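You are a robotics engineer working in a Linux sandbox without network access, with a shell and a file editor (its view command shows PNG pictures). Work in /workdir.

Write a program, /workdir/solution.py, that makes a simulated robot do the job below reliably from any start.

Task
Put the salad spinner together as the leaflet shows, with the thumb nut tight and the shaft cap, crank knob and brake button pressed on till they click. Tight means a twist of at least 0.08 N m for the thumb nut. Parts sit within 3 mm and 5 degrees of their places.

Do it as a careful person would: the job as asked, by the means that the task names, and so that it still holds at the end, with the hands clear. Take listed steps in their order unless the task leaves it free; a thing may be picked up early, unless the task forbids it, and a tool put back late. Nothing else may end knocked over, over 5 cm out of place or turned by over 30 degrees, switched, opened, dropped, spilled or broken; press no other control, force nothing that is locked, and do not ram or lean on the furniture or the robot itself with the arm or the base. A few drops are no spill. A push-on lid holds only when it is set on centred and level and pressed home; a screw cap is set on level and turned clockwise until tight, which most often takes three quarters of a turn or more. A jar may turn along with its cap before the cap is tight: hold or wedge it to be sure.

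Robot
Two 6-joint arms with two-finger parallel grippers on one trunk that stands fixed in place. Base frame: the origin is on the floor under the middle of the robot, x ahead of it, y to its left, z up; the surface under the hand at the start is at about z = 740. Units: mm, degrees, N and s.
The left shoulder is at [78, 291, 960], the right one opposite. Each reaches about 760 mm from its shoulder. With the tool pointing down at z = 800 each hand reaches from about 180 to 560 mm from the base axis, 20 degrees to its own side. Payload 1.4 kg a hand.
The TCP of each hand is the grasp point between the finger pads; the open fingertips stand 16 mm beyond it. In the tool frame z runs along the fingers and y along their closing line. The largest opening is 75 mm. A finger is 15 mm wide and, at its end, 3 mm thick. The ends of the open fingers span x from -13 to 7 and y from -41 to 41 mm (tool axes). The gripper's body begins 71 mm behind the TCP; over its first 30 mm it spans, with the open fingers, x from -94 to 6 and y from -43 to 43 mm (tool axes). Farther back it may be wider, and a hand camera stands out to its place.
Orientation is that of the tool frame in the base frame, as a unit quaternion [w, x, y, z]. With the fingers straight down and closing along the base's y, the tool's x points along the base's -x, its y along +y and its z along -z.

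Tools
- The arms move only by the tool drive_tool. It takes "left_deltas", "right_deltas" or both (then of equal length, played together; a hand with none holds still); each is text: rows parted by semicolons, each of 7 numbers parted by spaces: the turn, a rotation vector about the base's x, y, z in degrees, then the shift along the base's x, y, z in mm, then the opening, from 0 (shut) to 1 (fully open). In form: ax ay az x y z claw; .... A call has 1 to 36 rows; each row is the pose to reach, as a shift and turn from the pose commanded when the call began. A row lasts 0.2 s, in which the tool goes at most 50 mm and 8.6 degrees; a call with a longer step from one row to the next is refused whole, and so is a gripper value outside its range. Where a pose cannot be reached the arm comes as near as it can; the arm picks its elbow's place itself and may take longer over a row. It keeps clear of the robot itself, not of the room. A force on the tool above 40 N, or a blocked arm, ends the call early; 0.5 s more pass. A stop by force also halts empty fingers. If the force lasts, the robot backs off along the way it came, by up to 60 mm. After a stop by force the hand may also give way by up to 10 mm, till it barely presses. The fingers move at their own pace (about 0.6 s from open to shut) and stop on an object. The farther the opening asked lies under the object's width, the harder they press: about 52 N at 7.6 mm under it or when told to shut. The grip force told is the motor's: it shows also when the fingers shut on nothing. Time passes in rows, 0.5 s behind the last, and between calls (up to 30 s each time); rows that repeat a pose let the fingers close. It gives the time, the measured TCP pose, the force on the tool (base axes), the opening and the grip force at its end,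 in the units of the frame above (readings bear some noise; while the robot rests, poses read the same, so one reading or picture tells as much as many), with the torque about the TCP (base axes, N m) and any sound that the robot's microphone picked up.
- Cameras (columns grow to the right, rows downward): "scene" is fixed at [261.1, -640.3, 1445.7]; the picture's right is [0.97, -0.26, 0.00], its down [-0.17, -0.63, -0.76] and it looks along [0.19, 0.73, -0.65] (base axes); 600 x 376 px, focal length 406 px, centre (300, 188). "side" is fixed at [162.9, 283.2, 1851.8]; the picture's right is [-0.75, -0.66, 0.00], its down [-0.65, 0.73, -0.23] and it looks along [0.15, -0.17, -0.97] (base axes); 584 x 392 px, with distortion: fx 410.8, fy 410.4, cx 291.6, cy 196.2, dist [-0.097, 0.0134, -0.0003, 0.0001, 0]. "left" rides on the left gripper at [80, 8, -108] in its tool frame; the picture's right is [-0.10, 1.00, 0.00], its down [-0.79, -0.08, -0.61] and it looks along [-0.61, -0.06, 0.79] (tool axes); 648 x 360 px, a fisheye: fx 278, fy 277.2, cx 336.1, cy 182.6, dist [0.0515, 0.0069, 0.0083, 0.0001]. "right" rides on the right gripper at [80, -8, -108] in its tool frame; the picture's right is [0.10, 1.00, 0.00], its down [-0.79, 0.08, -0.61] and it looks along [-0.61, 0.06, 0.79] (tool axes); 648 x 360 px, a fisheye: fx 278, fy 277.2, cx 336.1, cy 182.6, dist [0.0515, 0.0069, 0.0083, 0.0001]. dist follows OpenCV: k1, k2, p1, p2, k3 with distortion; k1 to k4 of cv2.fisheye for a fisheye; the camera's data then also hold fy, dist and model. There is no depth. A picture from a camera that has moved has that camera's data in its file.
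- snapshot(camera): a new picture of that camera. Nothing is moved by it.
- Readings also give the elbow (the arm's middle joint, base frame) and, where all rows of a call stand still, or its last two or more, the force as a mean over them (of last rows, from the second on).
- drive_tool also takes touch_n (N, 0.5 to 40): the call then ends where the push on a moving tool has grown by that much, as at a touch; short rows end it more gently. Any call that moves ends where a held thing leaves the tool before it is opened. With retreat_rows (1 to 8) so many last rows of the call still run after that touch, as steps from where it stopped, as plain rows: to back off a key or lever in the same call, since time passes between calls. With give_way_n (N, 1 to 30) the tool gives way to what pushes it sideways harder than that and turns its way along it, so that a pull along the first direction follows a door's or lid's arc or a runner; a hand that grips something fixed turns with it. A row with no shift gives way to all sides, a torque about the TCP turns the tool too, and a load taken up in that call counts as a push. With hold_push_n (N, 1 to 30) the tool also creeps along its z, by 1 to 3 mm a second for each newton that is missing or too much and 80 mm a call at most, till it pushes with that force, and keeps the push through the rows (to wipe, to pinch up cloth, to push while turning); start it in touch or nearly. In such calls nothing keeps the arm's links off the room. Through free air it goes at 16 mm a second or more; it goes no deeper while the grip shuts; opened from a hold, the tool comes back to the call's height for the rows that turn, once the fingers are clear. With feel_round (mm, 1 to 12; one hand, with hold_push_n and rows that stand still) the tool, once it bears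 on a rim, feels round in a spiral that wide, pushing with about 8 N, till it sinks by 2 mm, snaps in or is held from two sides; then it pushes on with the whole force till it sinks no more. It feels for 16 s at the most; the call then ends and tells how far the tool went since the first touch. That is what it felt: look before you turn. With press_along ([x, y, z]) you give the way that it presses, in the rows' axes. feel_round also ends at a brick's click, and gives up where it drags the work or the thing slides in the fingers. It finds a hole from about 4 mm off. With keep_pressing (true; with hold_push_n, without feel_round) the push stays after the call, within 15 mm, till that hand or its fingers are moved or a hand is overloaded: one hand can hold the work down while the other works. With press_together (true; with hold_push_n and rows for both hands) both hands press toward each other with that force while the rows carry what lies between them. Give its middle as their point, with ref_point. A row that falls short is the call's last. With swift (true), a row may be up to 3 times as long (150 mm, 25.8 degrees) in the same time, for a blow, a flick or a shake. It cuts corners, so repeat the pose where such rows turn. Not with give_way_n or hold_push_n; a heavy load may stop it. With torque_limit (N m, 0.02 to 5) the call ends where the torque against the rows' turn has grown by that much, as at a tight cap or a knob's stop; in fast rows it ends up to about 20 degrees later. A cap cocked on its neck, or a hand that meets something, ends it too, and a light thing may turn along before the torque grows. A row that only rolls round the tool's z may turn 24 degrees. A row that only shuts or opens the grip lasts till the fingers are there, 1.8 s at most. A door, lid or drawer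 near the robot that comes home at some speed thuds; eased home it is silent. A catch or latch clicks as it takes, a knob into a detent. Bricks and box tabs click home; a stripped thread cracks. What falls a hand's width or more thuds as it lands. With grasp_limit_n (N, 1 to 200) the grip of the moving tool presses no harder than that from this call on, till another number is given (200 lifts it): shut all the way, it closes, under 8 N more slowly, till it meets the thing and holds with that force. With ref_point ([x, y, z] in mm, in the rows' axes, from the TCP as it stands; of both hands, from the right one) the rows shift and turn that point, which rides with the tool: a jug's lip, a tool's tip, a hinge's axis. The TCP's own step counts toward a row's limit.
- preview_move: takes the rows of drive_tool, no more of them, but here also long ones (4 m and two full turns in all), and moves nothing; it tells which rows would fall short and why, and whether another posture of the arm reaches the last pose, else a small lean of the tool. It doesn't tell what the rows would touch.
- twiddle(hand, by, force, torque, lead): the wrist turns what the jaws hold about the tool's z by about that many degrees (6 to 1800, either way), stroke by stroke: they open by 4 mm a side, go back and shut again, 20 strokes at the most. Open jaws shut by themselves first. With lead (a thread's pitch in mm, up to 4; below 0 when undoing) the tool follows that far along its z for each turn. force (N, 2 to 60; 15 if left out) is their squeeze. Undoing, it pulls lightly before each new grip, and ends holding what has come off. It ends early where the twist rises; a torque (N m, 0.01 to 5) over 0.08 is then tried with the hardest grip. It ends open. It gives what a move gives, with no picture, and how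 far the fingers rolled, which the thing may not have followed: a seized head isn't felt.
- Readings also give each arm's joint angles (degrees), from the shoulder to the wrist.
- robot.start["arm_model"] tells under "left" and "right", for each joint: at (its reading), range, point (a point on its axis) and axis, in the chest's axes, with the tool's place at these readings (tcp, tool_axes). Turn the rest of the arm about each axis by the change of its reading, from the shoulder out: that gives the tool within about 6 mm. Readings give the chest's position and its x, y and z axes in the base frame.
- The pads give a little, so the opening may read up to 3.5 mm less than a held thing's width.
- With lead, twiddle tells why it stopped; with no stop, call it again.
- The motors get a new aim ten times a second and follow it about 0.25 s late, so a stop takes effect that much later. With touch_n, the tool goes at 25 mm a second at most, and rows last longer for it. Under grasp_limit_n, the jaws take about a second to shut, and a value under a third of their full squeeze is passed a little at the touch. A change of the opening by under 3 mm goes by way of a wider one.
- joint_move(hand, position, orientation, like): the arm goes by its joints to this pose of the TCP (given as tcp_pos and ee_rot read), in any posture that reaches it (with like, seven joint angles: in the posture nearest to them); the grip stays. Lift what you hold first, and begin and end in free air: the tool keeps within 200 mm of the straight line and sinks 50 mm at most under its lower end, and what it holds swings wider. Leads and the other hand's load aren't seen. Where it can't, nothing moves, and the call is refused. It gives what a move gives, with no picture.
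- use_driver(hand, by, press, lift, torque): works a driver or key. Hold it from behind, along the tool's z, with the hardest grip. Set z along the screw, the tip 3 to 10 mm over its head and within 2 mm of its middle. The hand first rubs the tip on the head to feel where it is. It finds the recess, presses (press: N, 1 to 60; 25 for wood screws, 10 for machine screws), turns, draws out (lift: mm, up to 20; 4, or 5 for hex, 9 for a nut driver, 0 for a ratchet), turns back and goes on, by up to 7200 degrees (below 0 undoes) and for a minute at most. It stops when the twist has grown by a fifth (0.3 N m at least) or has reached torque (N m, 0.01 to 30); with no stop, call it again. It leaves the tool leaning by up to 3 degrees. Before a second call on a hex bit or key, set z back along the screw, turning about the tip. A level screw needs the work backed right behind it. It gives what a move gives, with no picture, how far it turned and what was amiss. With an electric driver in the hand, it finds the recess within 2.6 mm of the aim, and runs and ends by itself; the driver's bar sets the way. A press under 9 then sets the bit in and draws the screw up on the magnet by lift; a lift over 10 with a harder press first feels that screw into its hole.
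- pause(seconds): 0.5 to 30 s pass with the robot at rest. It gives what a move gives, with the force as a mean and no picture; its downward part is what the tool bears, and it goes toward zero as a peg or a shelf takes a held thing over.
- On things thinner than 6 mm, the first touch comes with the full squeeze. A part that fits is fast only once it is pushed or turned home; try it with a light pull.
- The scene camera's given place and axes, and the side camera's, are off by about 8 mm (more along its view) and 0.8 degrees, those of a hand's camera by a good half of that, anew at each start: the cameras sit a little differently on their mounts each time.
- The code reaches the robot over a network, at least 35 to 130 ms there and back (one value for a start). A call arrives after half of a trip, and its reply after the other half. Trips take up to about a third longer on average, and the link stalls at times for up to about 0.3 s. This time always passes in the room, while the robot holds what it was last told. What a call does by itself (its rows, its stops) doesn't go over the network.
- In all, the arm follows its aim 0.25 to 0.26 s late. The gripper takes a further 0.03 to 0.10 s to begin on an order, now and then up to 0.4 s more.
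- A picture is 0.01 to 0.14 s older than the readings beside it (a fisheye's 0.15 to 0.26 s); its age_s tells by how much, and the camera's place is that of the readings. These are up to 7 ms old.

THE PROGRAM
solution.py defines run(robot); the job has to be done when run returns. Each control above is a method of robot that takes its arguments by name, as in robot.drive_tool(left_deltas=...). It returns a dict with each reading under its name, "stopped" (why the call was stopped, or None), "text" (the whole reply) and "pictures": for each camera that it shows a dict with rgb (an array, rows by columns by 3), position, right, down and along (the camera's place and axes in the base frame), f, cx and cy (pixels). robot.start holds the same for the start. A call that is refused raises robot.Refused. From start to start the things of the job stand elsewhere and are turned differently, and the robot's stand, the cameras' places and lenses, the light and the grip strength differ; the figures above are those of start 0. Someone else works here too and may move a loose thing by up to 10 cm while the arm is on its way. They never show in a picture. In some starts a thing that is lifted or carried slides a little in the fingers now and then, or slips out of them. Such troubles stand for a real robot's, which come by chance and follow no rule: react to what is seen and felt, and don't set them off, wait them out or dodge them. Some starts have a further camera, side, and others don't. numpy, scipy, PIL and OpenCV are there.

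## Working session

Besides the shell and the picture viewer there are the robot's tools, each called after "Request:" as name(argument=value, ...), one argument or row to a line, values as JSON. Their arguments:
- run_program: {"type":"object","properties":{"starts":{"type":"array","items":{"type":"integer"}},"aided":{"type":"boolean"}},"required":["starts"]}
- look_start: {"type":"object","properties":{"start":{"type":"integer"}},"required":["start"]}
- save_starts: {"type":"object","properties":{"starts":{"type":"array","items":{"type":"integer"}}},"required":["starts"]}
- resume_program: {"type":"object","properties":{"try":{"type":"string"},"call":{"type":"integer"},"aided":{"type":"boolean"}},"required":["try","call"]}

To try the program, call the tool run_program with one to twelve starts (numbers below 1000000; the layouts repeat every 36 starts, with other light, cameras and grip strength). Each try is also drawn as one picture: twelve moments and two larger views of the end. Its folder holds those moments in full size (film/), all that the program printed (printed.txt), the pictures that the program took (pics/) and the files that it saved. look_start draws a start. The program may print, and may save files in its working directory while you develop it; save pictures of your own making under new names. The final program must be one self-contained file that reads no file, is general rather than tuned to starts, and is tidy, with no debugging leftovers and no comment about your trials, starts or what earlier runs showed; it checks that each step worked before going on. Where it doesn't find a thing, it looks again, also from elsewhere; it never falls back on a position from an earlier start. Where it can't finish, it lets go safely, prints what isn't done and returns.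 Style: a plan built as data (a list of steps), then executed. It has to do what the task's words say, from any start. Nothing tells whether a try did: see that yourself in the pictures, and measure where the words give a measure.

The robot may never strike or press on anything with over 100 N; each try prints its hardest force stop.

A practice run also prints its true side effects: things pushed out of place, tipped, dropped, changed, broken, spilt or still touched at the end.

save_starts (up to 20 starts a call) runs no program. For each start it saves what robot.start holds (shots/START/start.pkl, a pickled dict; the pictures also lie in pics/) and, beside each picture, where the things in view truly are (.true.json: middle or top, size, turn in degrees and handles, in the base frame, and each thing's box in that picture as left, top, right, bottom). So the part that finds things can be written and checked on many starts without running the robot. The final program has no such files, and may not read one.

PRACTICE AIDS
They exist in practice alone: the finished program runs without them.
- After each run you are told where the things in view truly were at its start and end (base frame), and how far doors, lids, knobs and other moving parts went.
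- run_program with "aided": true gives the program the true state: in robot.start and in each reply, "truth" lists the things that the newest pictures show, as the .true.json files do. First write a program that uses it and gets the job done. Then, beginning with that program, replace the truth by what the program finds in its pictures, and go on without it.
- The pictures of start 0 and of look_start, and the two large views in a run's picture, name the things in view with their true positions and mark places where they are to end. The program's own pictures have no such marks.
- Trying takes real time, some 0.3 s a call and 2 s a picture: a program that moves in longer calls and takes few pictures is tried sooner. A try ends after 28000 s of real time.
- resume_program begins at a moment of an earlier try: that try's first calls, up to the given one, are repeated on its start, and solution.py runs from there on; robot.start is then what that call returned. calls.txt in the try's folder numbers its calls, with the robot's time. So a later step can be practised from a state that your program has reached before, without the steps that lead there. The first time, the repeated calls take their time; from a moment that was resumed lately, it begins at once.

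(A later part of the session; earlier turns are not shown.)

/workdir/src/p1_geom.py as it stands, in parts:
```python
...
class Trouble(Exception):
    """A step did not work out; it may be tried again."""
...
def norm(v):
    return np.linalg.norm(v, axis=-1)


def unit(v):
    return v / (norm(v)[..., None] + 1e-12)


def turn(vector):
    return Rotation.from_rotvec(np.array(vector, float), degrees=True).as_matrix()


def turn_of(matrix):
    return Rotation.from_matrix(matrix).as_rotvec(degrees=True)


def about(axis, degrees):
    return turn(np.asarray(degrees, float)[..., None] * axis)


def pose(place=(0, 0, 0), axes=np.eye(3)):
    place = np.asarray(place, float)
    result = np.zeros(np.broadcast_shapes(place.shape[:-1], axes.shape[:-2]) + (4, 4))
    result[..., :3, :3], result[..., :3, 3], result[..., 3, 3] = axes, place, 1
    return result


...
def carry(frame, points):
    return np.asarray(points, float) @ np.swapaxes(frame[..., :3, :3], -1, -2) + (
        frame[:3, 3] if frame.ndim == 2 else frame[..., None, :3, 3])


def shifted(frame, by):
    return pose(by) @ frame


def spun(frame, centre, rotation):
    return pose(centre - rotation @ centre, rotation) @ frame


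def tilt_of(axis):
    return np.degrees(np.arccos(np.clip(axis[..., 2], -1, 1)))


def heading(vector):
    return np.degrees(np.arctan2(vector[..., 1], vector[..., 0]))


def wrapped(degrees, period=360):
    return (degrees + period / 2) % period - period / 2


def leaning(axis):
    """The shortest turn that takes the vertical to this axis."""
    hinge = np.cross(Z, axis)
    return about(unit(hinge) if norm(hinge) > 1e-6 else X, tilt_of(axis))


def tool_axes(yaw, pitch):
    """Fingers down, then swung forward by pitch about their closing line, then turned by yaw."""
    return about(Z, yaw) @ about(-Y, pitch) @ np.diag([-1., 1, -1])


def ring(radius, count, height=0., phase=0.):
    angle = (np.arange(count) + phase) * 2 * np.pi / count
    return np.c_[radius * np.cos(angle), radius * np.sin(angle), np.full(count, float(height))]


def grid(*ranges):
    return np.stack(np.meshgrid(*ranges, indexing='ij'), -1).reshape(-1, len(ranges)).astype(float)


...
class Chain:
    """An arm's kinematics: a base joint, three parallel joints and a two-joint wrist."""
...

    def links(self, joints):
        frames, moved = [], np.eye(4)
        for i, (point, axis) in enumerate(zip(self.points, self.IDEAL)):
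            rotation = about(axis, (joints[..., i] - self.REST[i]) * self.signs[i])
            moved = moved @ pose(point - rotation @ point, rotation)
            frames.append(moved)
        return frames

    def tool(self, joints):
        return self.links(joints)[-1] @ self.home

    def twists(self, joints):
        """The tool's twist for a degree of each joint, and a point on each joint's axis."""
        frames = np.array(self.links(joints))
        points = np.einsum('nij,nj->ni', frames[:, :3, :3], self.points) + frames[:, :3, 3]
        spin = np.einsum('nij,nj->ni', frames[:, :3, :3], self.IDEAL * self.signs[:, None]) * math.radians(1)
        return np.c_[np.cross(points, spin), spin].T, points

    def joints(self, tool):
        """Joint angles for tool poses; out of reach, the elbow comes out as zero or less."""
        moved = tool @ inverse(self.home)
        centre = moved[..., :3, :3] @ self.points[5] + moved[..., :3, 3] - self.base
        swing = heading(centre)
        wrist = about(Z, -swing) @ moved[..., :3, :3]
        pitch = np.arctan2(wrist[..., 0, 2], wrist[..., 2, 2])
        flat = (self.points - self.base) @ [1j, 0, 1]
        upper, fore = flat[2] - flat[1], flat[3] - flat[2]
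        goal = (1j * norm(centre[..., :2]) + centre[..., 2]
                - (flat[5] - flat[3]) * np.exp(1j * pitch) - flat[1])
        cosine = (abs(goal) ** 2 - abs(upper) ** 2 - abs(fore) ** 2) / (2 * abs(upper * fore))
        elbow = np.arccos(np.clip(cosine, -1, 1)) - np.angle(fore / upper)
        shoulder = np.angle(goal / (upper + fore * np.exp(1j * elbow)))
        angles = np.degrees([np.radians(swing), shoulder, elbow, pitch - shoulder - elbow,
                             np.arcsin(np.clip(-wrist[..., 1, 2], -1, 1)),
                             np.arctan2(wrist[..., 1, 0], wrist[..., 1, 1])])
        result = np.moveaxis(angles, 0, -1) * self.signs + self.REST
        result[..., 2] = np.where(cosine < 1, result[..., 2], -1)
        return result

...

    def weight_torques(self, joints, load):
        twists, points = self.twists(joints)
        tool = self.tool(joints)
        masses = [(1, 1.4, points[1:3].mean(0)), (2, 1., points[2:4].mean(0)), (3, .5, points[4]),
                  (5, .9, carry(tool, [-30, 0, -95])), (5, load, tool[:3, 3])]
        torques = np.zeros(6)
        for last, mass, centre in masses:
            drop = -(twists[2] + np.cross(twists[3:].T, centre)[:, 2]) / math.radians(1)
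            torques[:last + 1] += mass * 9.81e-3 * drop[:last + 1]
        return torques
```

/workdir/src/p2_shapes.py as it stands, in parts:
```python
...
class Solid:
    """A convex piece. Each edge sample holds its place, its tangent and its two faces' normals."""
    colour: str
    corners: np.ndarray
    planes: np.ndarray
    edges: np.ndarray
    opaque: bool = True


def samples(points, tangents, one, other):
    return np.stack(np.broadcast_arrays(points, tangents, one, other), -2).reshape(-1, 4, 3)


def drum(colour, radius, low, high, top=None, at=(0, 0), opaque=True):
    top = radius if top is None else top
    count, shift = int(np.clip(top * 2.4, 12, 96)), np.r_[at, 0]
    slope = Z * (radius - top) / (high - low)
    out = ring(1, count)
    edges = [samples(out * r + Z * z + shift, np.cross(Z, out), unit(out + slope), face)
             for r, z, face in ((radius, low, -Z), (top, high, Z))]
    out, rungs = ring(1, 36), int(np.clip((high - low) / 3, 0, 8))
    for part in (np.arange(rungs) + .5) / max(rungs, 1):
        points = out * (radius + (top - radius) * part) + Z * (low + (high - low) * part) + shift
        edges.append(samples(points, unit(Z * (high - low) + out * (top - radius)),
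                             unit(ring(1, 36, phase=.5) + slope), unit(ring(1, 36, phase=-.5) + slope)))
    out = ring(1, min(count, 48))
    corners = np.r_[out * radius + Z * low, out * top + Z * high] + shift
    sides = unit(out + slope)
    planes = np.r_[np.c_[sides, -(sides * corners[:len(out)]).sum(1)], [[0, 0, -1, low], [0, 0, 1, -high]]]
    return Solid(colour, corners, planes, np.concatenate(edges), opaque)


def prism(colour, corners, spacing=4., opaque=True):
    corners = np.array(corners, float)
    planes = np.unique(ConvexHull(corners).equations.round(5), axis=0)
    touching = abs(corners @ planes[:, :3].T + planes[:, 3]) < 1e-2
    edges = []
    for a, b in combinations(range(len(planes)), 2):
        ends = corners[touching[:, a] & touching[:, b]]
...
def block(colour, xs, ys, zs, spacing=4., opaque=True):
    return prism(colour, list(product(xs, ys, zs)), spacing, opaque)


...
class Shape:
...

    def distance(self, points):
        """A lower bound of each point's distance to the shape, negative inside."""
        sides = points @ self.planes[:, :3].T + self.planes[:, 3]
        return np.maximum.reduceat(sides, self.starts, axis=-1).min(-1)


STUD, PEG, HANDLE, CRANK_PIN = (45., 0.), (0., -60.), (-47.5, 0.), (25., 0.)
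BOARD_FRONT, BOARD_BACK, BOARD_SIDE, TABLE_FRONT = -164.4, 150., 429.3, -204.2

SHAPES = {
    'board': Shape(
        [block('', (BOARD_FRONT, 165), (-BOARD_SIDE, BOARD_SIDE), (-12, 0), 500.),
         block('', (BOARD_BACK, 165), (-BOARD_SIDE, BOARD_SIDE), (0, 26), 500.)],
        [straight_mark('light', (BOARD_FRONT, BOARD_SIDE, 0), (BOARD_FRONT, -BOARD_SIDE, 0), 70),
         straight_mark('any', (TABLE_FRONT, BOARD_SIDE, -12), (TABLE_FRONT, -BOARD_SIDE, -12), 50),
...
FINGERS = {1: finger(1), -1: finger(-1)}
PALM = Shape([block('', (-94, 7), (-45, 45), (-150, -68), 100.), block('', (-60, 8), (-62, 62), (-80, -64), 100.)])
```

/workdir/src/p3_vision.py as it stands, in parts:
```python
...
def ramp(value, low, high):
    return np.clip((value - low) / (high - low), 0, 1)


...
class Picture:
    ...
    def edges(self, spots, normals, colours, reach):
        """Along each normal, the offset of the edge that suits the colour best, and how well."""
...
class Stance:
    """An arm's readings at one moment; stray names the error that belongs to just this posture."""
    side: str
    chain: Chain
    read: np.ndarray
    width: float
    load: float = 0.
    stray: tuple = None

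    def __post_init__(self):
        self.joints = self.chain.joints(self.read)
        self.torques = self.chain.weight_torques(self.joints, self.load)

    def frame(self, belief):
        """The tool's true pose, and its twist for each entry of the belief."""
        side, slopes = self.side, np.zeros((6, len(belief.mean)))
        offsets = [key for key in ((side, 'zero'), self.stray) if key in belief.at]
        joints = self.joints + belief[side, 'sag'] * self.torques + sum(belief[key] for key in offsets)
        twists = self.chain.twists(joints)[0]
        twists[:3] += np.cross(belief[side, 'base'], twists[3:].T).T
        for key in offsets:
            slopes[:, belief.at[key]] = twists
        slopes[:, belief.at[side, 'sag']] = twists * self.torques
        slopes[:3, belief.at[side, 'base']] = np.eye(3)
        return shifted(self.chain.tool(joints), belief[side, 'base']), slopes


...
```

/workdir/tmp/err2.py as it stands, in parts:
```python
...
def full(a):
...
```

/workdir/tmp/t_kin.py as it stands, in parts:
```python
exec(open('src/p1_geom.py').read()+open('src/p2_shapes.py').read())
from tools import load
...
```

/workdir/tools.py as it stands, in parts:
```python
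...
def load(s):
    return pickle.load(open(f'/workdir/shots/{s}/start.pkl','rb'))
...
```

View /workdir/tmp/v.png

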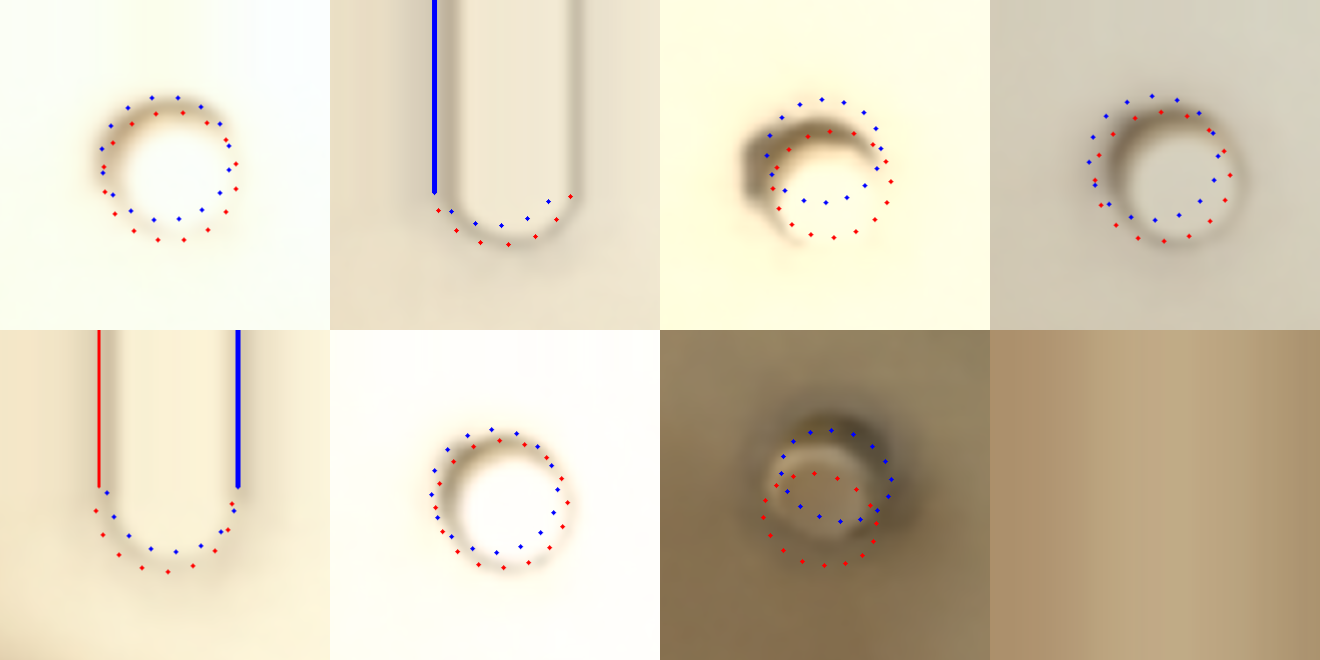

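```bash
cd /workdir && python3 - <<'E'
p='src/p1_geom.py'; s=open(p).read()
a=s.index("    def links(self, joints):"); b=s.index("    def joints(self, tool):")
s=s[:a]+'''    def links(self, joints):
        """A point on each joint's axis, the axes and the tool's pose."""
        points, axes, moved = [], [], np.eye(4)
        for i, (point, axis) in enumerate(zip(self.points, self.IDEAL * self.signs[:, None])):
            rotation = about(axis, joints[..., i] - self.REST[i])
            moved = moved @ pose(point - rotation @ point, rotation)
            points.append(moved[..., :3, :3] @ point + moved[..., :3, 3])
            axes.append(moved[..., :3, :3] @ axis)
        return np.stack(points, -2), np.stack(axes, -2), moved @ self.home

    def tool(self, joints):
        return self.links(joints)[2]

    def twists(self, joints):
        """The tool's twist for a degree of each joint."""
        points, axes, _ = self.links(joints)
        return np.c_[np.cross(points, axes), axes].T * math.radians(1)

'''+s[b:]
a=s.index("    def weight_torques(")
s=s[:a]+'''    def weight_torques(self, joints):
        points, axes, tool = self.links(joints)
        masses = [(1, 1.4, points[..., 1:3, :].mean(-2, keepdims=True)), (3, .5, points[..., 4:5, :]),
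                  (2, 1., points[..., 2:4, :].mean(-2, keepdims=True)), (5, .9, carry(tool, [[-30, 0, -95]]))]
        return sum((np.arange(6) <= last) * mass * -9.81e-3 * np.cross(axes, centre - points)[..., 2]
                   for last, mass, centre in masses)


'''
s=s.replace('''def turn(vector):
    return Rotation.from_rotvec(np.array(vector, float), degrees=True).as_matrix()
''','''def turn(vector):
    vector = np.array(vector, float)
    return Rotation.from_rotvec(vector.reshape(-1, 3), degrees=True).as_matrix().reshape(vector.shape + (3,))
''')
s=s.replace('''def leaning(axis):
    """The shortest turn that takes the vertical to this axis."""
    hinge = np.cross(Z, axis)
    return about(unit(hinge) if norm(hinge) > 1e-6 else X, tilt_of(axis))
''','''def between(one, other):
    """The shortest turn from one direction to another."""
    hinge = np.cross(one, other)
    return about(unit(hinge), np.degrees(np.arctan2(norm(hinge), one @ other)))
''')
open(p,'w').write(s)
p='src/p3_vision.py'; s=open(p).read()
s=s.replace("    load: float = 0.\n","").replace("weight_torques(self.joints, self.load)","weight_torques(self.joints)").replace("self.chain.twists(joints)[0]","self.chain.twists(joints)")
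open(p,'w').write(s)
p='src/p2_shapes.py'; s=open(p).read()
s=s.replace('''    opaque: bool = True

''','''    opaque: bool = True

    def gap(self, points):
        return (points @ self.planes[:, :3].T + self.planes[:, 3]).max(-1)

    def skin(self):
        return np.r_[self.corners, self.edges[:, 0]]


@dataclass
class Tube:
    """A cone, or with a thin wall the side of a cup."""
    radii: tuple
    heights: tuple
    wall: float = 1e3
    at: tuple = (0, 0)

    def gap(self, points):
        z = points[..., 2]
        off = norm(points[..., :2] - self.at) - np.interp(z, self.heights, self.radii)
        return np.maximum.reduce([off, -off - self.wall, z - self.heights[1], self.heights[0] - z])

    def skin(self):
        inner = [(r, self.heights[0]) for r in np.arange(self.radii[0] - 20, max(0, self.radii[0] - self.wall), -20)]
        return np.concatenate([ring(r, int(8 + r / 3), z) for r, z in [*zip(self.radii, self.heights), *inner]]
                              ) + [*self.at, 0]


def rod(radius, low, high, at=(0, 0)):
    return Tube((radius, radius), (low, high), at=at)

''',1)
a=s.index("\n    def distance(self, points):"); b=s.index("\n\nSTUD, PEG")
s=s[:a]+s[b:]
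a=s.index("PALM = ")
s=s[:a]+'''PALM = Shape([block('', (-94, 7), (-45, 45), (-105, -68), 25.), block('', (-25, 8), (-62, 62), (-82, -64), 25.),
              block('', (-76, -12), (-32, 32), (-190, -105), 45.), block('', (-12, 70), (-8, 8), (-124, -108), 25.),
              block('', (68, 104), (-22, 22), (-134, -98), 20.)])

# The room that each thing takes up. The table and the leaflet behind it go with the board.
BULK = {
    'board': SHAPES['board'].solids + [
        block('', (TABLE_FRONT, 900), (-900, 900), (-50, -12), 5e3),
        prism('', [(x, y, z) for y in (-330, 330) for x, z in ((175, -12), (400, -12), (235, 270), (400, 270))], 5e3)],
    'bowl': [Tube((76, 90), (0, 96), 4), rod(76, 0, 8)],
    'basket': [Tube((63, 80), (0, 76), 5), rod(63, 0, 4), rod(10, 0, 62)],
    'disc': [rod(79, 0, 10), rod(6, 10, 22), rod(4.6, 22, 42)],
    'lid': [rod(94, 0, 11), block('', (-56, -40), (-32, 32), (11, 33), 20.), rod(4, 11, 43, STUD), rod(6, 11, 19, PEG)],
    'wheel': [rod(34.5, 0, 11), rod(9, 11, 21), rod(3, 11, 24, CRANK_PIN)],
    **{name: [rod(SHAPES[name].radius, 0, SHAPES[name].height)] for name in ('gear', 'cap', 'nut', 'knob', 'button')}}
SKIN = {name: np.concatenate([piece.skin() for piece in pieces]) for name, pieces in BULK.items()}


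'''
open(p,'w').write(s)
E
cat > src/p5_arms.py <<'E'
# ---------------------------------------------------------------- the arms

FULL_OPENING = 75.
LAG = np.array([.18, .45, .3, .2, .2, .2])
PRELOAD = np.array([.9, 1.3, 1.3, 1.1, 1., 1.])


class Slip(Trouble):
    """A held part has left the fingers."""


class Arm:
    """One arm. Joint angles are as read; tool poses are true ones, by what the world believes."""

    def __init__(self, robot, world, side, readings):
        self.robot, self.world, self.side, self.readings = robot, world, side, readings
        self.chain = Chain(readings['arm_model'][side], readings['chest position'])
        self.aim, self.opening, self.held, self.held_width = self.read, FULL_OPENING, None, 0.
        self.lead, self.trim = np.zeros(6), np.zeros(6)

    @property
    def read(self):
        axes = Rotation.from_quat(np.roll(self.readings[self.side + '_ee_rot'], -1)).as_matrix()
        return pose(self.readings[self.side + '_tcp_pos'], axes)

    @property
    def joints(self):
        return self.chain.joints(self.read)

    @property
    def width(self):
        return self.readings[self.side + '_width']

    @property
    def tool(self):
        return self.tool_at(self.joints)

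    def errors(self, joints):
        belief, last = self.world.belief, self.world.stances.get(self.side)
        errors = belief[self.side, 'zero'] + belief[self.side, 'sag'] * self.chain.weight_torques(joints)
        if last is None:
            return errors
        return errors + belief[last.stray] * np.exp(-norm(joints - last.joints) / STRAY_RANGE)[..., None]

    def tool_at(self, joints):
        return shifted(self.chain.tool(joints + self.errors(joints)), self.world.belief[self.side, 'base'])

    def joints_for(self, tool, rough=False):
        true = self.chain.joints(shifted(tool, -self.world.belief[self.side, 'base']))
        guess = true - self.world.belief[self.side, 'zero']
        return guess if rough else true - self.errors(guess)

    def outward(self, place):
        return heading(place - self.chain.base)

    def call(self, control, **arguments):
        try:
            reply = getattr(self.robot, control)(**arguments)
        except self.robot.Refused as refusal:
            raise Trouble(f'the robot refused a move: {refusal}') from None
        self.readings.update(reply)
        if self.held and self.opening == 0 and self.width < self.held_width - 5:
            self.aim = None
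            raise Slip(f'the {self.held} slipped out')
        return reply

    def relax(self):
        """Makes the measured pose the commanded one, which takes the load off."""
        read, self.lead, self.trim = self.read, np.zeros(6), np.zeros(6)
        self.call('joint_move', hand=self.side, position=read[:3, 3].tolist(),
                  orientation=np.roll(Rotation.from_matrix(read[:3, :3]).as_quat(), 1).tolist(),
                  like=list(self.readings[self.side + '_joint angles']))
        self.aim = read

    def drive(self, poses, origin, **options):
        rows = np.c_[turn_of(poses[:, :3, :3] @ origin[:3, :3].T), poses[:, :3, 3] - origin[:3, 3],
                     np.full(len(poses), self.opening / FULL_OPENING)]
        text = ';'.join(' '.join(f'{value:.3f}' for value in row) for row in rows)
        self.aim = None
        return self.call('drive_tool', **{self.side + '_deltas': text}, **options)

    def rows_along(self, path):
        """Poses to command along a path of joint angles, with the joints' friction made up for."""
        rows = []
        for start, end in zip([self.joints, *path], path):
            tools = self.chain.tool(np.linspace(start, end, 9))
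            effort = 8 * max(norm(np.diff(tools[:, :3, 3], axis=0)).max() / 38,
                             norm(turn_of(tools[1:, :3, :3] @ np.swapaxes(tools[:-1, :3, :3], 1, 2))).max() / 7)
            parts = np.linspace(0, 1, 2 if effort <= 1 else math.ceil(1.5 * effort) + 1)[1:]
            parts -= .5 * np.sin(2 * np.pi * parts) / (2 * np.pi)
            self.lead = np.where(abs(end - start) > .15, LAG * np.sign(end - start), self.lead)
            rows += list(start + np.outer(parts, end - start) + self.lead + self.trim)
        return self.chain.tool(np.array(rows))

    def follow(self, path):
        if self.aim is None:
            self.relax()
        poses = self.rows_along([*path, path[-1]])
        for part in np.array_split(poses, math.ceil(len(poses) / 16)):
            reply = self.drive(part, self.aim)
            if reply['stopped'] or 'out of reach' in reply['text']:
                raise Trouble(f'the {self.side} arm did not get through')
            self.aim = part[-1]

    def rise(self, height, step=15.):
        """Goes straight up or down, as far as the arm reaches."""
        ways = np.linspace(0, height, math.ceil(abs(height) / step) + 1)[1:]
        path = self.joints_for(shifted(self.tool, np.outer(ways, Z)))
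        path = path[np.minimum.accumulate(self.chain.margin(path)) > -8]
        if len(path):
            self.follow(path)

    def settle(self, target, tolerance):
        """Comes to the target with every joint moving as it would on the way further down."""
        goal = self.joints_for(target)
        if self.chain.margin(goal) < -4:
            raise Trouble(f'the {self.side} arm does not reach')
        sinking = self.joints_for(shifted(target, -Z)) - goal
        backs = np.where(sinking > -.002, 1, -1) * np.maximum(PRELOAD, np.outer(range(6, 40, 2), abs(sinking)))
        back = backs[np.argmax(self.tool_at(goal - backs)[:, 2, 3] > target[2, 3] + 5)]
        for _ in range(6):
            self.follow(goal - np.outer([1, 1, .7, .45, .25, .1, .02, 0], back))
            miss = (self.tool - target)[:3, 3]
            if norm(miss[:2]) < tolerance and abs(miss[2]) < 2:
                return
            self.trim += .7 * (goal - self.joints)

    def swing(self, centre, degrees):
        """The joint path that turns the tool about the upright through a point."""
        angles = np.linspace(0, degrees, math.ceil(abs(degrees) / 6) + 1)[1:]
        return self.joints_for(spun(self.tool, centre, about(Z, angles)))

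    def press(self, force, rows=10, path=None, **options):
        """Pushes straight down with a force, standing still or along a path."""
        here = self.read
        lower = self.chain.tool(self.joints_for(shifted(self.tool, -5 * Z)))
        if path is None:
            poses = np.array([here] * rows)
        else:
            origin = self.chain.tool(self.joints + self.lead + self.trim)
            poses, here = self.rows_along(path), origin
        return self.drive(poses, here, hold_push_n=force, press_along=unit((lower - self.read)[:3, 3]).tolist(),
                          **options)

    def set_fingers(self, opening, **options):
        if self.aim is None:
            self.relax()
        aim, self.opening = self.aim, min(opening, FULL_OPENING)
        self.drive(aim[None], aim, **options)
        self.aim = aim


E
cat > src/p6_plan.py <<'E'
# ---------------------------------------------------------------- planning

TIP = np.array([1.5, 0, 11.5])
PITCHES = np.array([-28, -20, -10, 0, 8, 16, 24, 31, 37, 42, 47.])
FINGER_SKIN = {way: np.r_[shape.corners, shape.solids[0].edges[::2, 0], shape.solids[1].edges[:, 0]]
               for way, shape in FINGERS.items()}
PALM_SKIN = np.concatenate([solid.skin() for solid in PALM.solids])
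HAND_BALLS = np.array([[0, 30, -15, 25], [0, -30, -15, 25], [-25, 40, -55, 40], [-25, -40, -55, 40],
                       [-44, 0, -100, 55], [40, 0, -115, 15], [86, 0, -116, 25]], float)
LINK_RADIUS = 45.


@dataclass(frozen=True)
class Site:
    """Where a part is gripped: a point, the width there, the squeeze, and the ways to close on it."""
    point: tuple
    width: float
    force: float
    ways: tuple = tuple(range(0, 360, 15))


SITES = {
    'basket': [Site((0, 0, 42), 20, 40)], 'disc': [Site((0, 0, 18), 12, 40)],
    'lid': [Site((*HANDLE, 20), 16, 50, (90, 270)), Site((*STUD, 20), 8, 50)],
    'wheel': [Site((0, 0, 18), 18, 35)], 'gear': [Site((0, 0, 7.5), 28.5, 20)], 'cap': [Site((0, 0, 8), 20, 40)],
    'nut': [Site((0, 0, 8.5), 24, 25)], 'knob': [Site((0, 0, 20), 18, 40)], 'button': [Site((0, 0, 7.5), 26, 40)]}


@dataclass
class Move:
    """One way to take a part somewhere: grasp is the tool's pose on the part."""
    cost: float
    arm: Arm
    site: Site
    grasp: np.ndarray
    goal: np.ndarray


def grasp_at(point, ways, pitches):
    return pose(point, tool_axes(ways, pitches)) @ pose(-TIP)


def balls(arm, joints):
    """Balls along the links and round the hand: centres and radii."""
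    points, _, tool = arm.chain.links(joints + arm.world.belief[arm.side, 'zero'])
    centres = [points[..., i:i + 1, :] * (1 - part) + points[..., i + 1:i + 2, :] * part
               for i, parts in ((1, (.5, .75, 1)), (2, (.25, .5, .75, 1)), (3, (1,))) for part in parts]
    return (np.concatenate(centres + [carry(tool, HAND_BALLS[:, :3])], -2),
            np.r_[[LINK_RADIUS] * len(centres), HAND_BALLS[:, 3]])


def strain(arm, joints):
    """How awkward postures are; infinite where they cannot be taken."""
    margin = arm.chain.margin(joints)
    cost = (8 * ramp(-margin, -14, -3) ** 2 + ((joints[..., 4] - 90) / 45) ** 2 + (joints[..., 5] / 80) ** 2
            + 3 * ramp(-joints[..., 2], -50, -25) + 6 * ramp(joints[..., 2], 135, 155))
    return np.where((margin > 3) & (joints[..., 2] < 158), cost, np.inf)


class Room:
    """What one arm has to keep clear of."""

    def __init__(self, arm, other=None, without=()):
        self.arm, world = arm, arm.world
        self.frames = {name: world.frame(name) for name, body in world.bodies.items()
                       if body.carrier not in SIDES and name not in without}
        self.other = None if other is None else balls(other, other.joints)

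    def gaps(self, points):
        flat = points.reshape(-1, 3)
        gaps = flat[:, 2] - 900 if not self.frames else np.full(len(flat), 90.)
        for name, frame in self.frames.items():
            near = np.flatnonzero(norm(flat - frame[:3, 3]) < SHAPES[name].extent + (1e3 if name == 'board' else 110))
            local = (flat[near] - frame[:3, 3]) @ frame[:3, :3]
            gaps[near] = np.minimum.reduce([gaps[near]] + [piece.gap(local) for piece in BULK[name]])
        return gaps.reshape(points.shape[:-1])

    def other_gaps(self, points):
        if self.other is None:
            return np.full(points.shape[:-1], 1e3)
        return (norm(points[..., None, :] - self.other[0]) - self.other[1]).min(-1)

    def clearances(self, tools, joints, opening, load=np.zeros((0, 3))):
        """For each pose, the gaps round the hand, its load and the links; fingertips count 4 mm thinner."""
        hand = np.concatenate([skin + Y * way * opening / 2 for way, skin in FINGER_SKIN.items()] + [PALM_SKIN])
        centres, radii = balls(self.arm, joints)
        links = radii == LINK_RADIUS
        return np.concatenate([self.gaps(carry(tools, hand)) + 4 * (hand[:, 2] > 8), self.gaps(carry(tools, load)),
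                               self.gaps(centres[..., links, :]) - LINK_RADIUS,
                               self.other_gaps(centres) - radii - 15], -1)

    def crowding(self, tools, opening, lifts=(0,), least=4.5):
        """A cost for standing close to things, at poses and above them; infinite where the hand would touch."""
        cost = np.zeros(len(tools))
        for lift in lifts:
            live = np.flatnonzero(np.isfinite(cost))
            if len(live):
                raised = shifted(tools[live], Z * lift)
                joints = self.arm.joints_for(raised, rough=True)
                gaps = self.clearances(raised, joints, opening)
                cost[live] += np.where((gaps.min(1) > least) & (self.arm.chain.margin(joints) > 1),
                                       (np.maximum(least + 9 - gaps, 0) ** 2).sum(1) / 400, np.inf)
        return cost

    def climb(self, tool, level):
        """Joint angles from a pose up to a level, drawn in where the arm would not reach straight up."""
        inward = -unit((tool[:3, 3] - self.arm.chain.base) * [1, 1, 0])
        changes = grid(range(0, 100, 8), range(0, 25, 6))
        changes = changes[np.argsort(changes @ [1, 2.5])]
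        path = [self.arm.joints_for(tool)]
        for lift in np.linspace(0, level - tool[2, 3], max(0, math.ceil((level - tool[2, 3]) / 28)) + 1)[1:]:
            options = pose(tool[:3, 3] + Z * lift + np.outer(changes[:, 0], inward),
                           about(np.cross(Z, inward), changes[:, 1]) @ tool[:3, :3])
            joints = self.arm.joints_for(options)
            reached = self.arm.chain.margin(joints) > 1
            if reached.any():
                path.append(joints[reached.argmax()])
        return path

    def route(self, goal, opening, load=np.zeros((0, 3))):
        """A joint path to a pose: up, across and down, as low as leaves room."""
        start, routes = self.arm.tool, []
        for level in range(int(min(start[2, 3], goal[2, 3])), 1060, 30):
            path = self.climb(start, level) + self.climb(goal, level)[::-1]
            joints = np.concatenate([np.linspace(a, b, 2 + int(abs(b - a).max() / 1.5)) for a, b in zip(path, path[1:])])
            tools = self.arm.tool_at(joints)
            gaps = self.clearances(tools, joints, opening, load).min(1)
            gone = np.r_[0, np.cumsum(norm(np.diff(carry(tools, HAND_BALLS[:, :3]), axis=0)).max(1))]
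            wanted = np.minimum.reduce([np.full(len(gaps), 25.)] + [
                gap - 2 + .3 * np.maximum(way - 25, 0) for gap, way in ((gaps[0], gone), (gaps[-1], gone[-1] - gone))])
            if (gaps >= wanted).all():
                return path[1:]
            routes.append(((gaps - np.minimum(wanted, 10)).min(), path[1:]))
        spare, path = max(routes, key=lambda route: route[0])
        if spare < -3:
            raise Trouble(f'no free way for the {self.arm.side} arm')
        return path

    def view(self, point, distance, earlier=()):
        """The cost and the pose of the best look at a point, from another side than the earlier eyes."""
        ways, pitches, lengths = grid(range(-90, 91, 15), range(-10, 51, 10), (distance, distance + 35)).T
        tools = pose(point, tool_axes(ways + self.arm.outward(point), pitches)) @ pose(
            -np.outer(lengths, Z) - 22 * X)
        eyes = carry(tools, [[80, 0, -108]])[:, 0]
        cost = strain(self.arm, self.arm.joints_for(tools, rough=True)) + ((pitches - 10) / 25) ** 2 + lengths / 25
        for eye in earlier:
            cost += 10 * ramp(unit(eyes - point) @ unit(eye - point), .55, 1)
        best = np.argsort(cost)[:70]
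        lines = point + unit(eyes[best] - point)[:, None] * np.arange(30, 170, 7.)[:, None]
        hidden = np.minimum(self.gaps(lines), self.other_gaps(lines) + 10).min(1)
        cost = cost[best] + self.crowding(tools[best], FULL_OPENING, least=20) + 12 * ramp(-hidden, -10, 0)
        return cost.min(), tools[best[cost.argmin()]]

    def grasps(self, name, frame, site, flips):
        """The grasps on a part at a pose that this arm can take: costs, grasps and their pitches."""
        ways, pitches = grid(site.ways, np.arange(-180, 180, 7.5) if flips else PITCHES).T
        grasps = grasp_at(site.point, ways, pitches)
        tools = frame @ grasps
        slant = tilt_of(-tools[:, :3, 2])
        cost = strain(self.arm, self.arm.joints_for(tools, rough=True)) + (tools[:, 2, 1] / .15) ** 2
        able = np.flatnonzero(np.isfinite(cost) & (slant < 52) & (abs(tools[:, 2, 1]) < .45))
        self.frames[name] = frame
        cost = cost[able] + self.crowding(tools[able], site.width + GRIP_ROOM, (0, 14, 34))
        del self.frames[name]
        order = np.argsort(cost)[:np.isfinite(cost).sum()]
        if name not in ONE_WAY:
            order = order[np.unique(pitches[able][order], return_index=True)[1]]
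        return cost[order], grasps[able][order], pitches[able][order]

    def best(self, site, cost, grasps, goals, lifts):
        """The cheapest of the pairs of a grasp and a goal that leaves room for the hand."""
        tools = goals @ grasps
        cost = cost + strain(self.arm, self.arm.joints_for(tools, rough=True))
        order = np.argsort(cost)[:np.isfinite(cost).sum()]
        for some in np.array_split(order[:600], max(1, len(order[:600]) // 60)):
            total = cost[some] + self.crowding(tools[some], site.width + RELEASE_ROOM, lifts)
            if np.isfinite(total).any():
                pick = some[total.argmin()]
                return Move(total.min(), self.arm, site, grasps[pick], goals[pick])
        return None


GRIP_ROOM, RELEASE_ROOM = 20., 13.
ONE_WAY = ('lid', 'wheel')


def cheapest(moves):
    return min((move for move in moves if move), key=lambda move: move.cost, default=None)


class Planner:
    """Chooses the arm, the grasp and, where one move will not do, a place to set the part down."""

    def __init__(self, arms, name, tried):
        self.name, self.tried, self.world = name, tried, arms[0].world
        self.rooms = [Room(arm, without=[name]) for arm in arms]

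    def holds(self, frame, flips=False):
        for room, site in product(self.rooms, SITES[self.name]):
            cost, grasps, pitches = room.grasps(self.name, frame, site, flips)
            for move in self.tried:
                if move.arm is room.arm and move.site == site:
                    cost = cost + 4 * ramp(grasps[:, :3, 2] @ move.grasp[:3, 2], .9, 1)
            if len(cost):
                yield room, site, cost + (site.width < 10) * 2, grasps, pitches

    def direct(self, frame, goals, costs, lift):
        moves = []
        for room, site, cost, grasps, pitches in self.holds(frame):
            cost = cost + ((pitches - 8) / 22) ** 2
            one, other = grid(range(len(cost)), range(len(goals))).astype(int).T
            moves.append(room.best(site, cost[one] + costs[other], grasps[one], goals[other], (0, lift)))
        return cheapest(moves)

    def free_spots(self, frame, count):
        """Well spread places on the board with room for the part and a hand."""
        room, radius = self.rooms[0], SHAPES[self.name].radius
        spots = carry(room.frames['board'], grid(np.arange(BOARD_FRONT + radius + 22, 90, 15), range(-370, 371, 15), [0]))
        space = np.min([norm((spots - other[:3, 3])[:, :2]) - SHAPES[name].radius
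                        for name, other in room.frames.items() if name != 'board'], axis=0) - radius
        stretch = norm(spots[:, :2] - [[[60, 300]], [[60, -300]]])
        cost = np.where(space > 15, 6 * ramp(-space, -70, -15) + norm(spots - frame[:3, 3]) / 250
                        + (abs(stretch - 420) / 80).min(0) + ramp(stretch.max(0), 500, 650), np.inf)
        chosen = []
        while len(chosen) < count and np.isfinite(cost.min()):
            chosen.append((cost.min(), spots[cost.argmin()]))
            cost[norm(spots - chosen[-1][1]) < 65] = np.inf
        return chosen

    def set_down(self, holds, spot):
        """The best move to a spot: the part comes to stand there, or else to lie on its side."""
        moves, shape = [], SHAPES[self.name]
        steady = {'knob': 14, 'wheel': 12}.get(self.name, 33 if self.name in TUMBLING else 5)
        for room, site, cost, grasps, pitches in holds:
            one, pitch, way = grid(range(len(cost)), PITCHES, range(-105, 106, 15)).T
            one = one.astype(int)
            tilt = abs(wrapped(pitch - pitches[one]))
            price = cost[one] + ((pitch - 8) / 25) ** 2 + np.where(
                tilt <= steady, 6 * (tilt / steady) ** 2, 40 + ((tilt - 90) / 7) ** 2)
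            keep = (tilt <= steady) | ((abs(tilt - 90) < 19) & (self.name in TUMBLING))
            axes = tool_axes(way[keep] + room.arm.outward(spot), pitch[keep]) @ np.swapaxes(
                grasps[one[keep], :3, :3], 1, 2)
            places = spot - axes[:, :, 2] * [1, 1, 0] * shape.height / 2
            places[:, 2] -= (axes[:, 2] @ SKIN[self.name].T).min(1) - 1.5
            moves.append(room.best(site, price[keep], grasps[one[keep]], pose(places, axes), (0, 30)))
        return cheapest(moves)

    def by_way_of(self, frame, goals, costs, lift):
        """The best first move, where the part has to be set down and taken anew."""
        holds, moves = list(self.holds(frame, self.name in TUMBLING)), []
        for cost, spot in self.free_spots(frame, 7):
            move = self.set_down(holds, spot)
            if move:
                axes = move.goal[:3, :3]
                onward = None
                if tilt_of(axes[:, 2]) < 45:
                    onward = self.direct(pose(spot, between(axes[:, 2], Z) @ axes), goals, costs, lift)
                move.cost += cost + (onward.cost if onward else 40)
                moves.append(move)
        return cheapest(moves)


E
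python3 - <<'E'
import numpy as np,pickle
st=pickle.load(open('/workdir/shots/0/start.pkl','rb')); p=st['pictures']['scene']
def ray(u,v): return np.array(p['along'])+np.array(p['right'])*(u-p['cx'])/p['f']+np.array(p['down'])*(v-p['cy'])/p['f']
for u,v in ((333,119),(430,191)):
    r=ray(u,v); print(np.array(p['position'])+r*(740-p['position'][2])/r[2])
for u,v in ((378,33),(483,86)):
    r=ray(u,v); print([(np.array(p['position'])+r*(z-p['position'][2])/r[2]).round() for z in (920,960,1000)])
E
```

```text
[665.13833925 455.2270307  740.        ]
[798.13668597  47.0449458  740.        ]
[array([899., 685., 920.]), array([850., 584., 960.]), array([ 802.,  483., 1000.])]
[array([1022.,  235.,  920.]), array([964., 168., 960.]), array([ 906.,  101., 1000.])]
```

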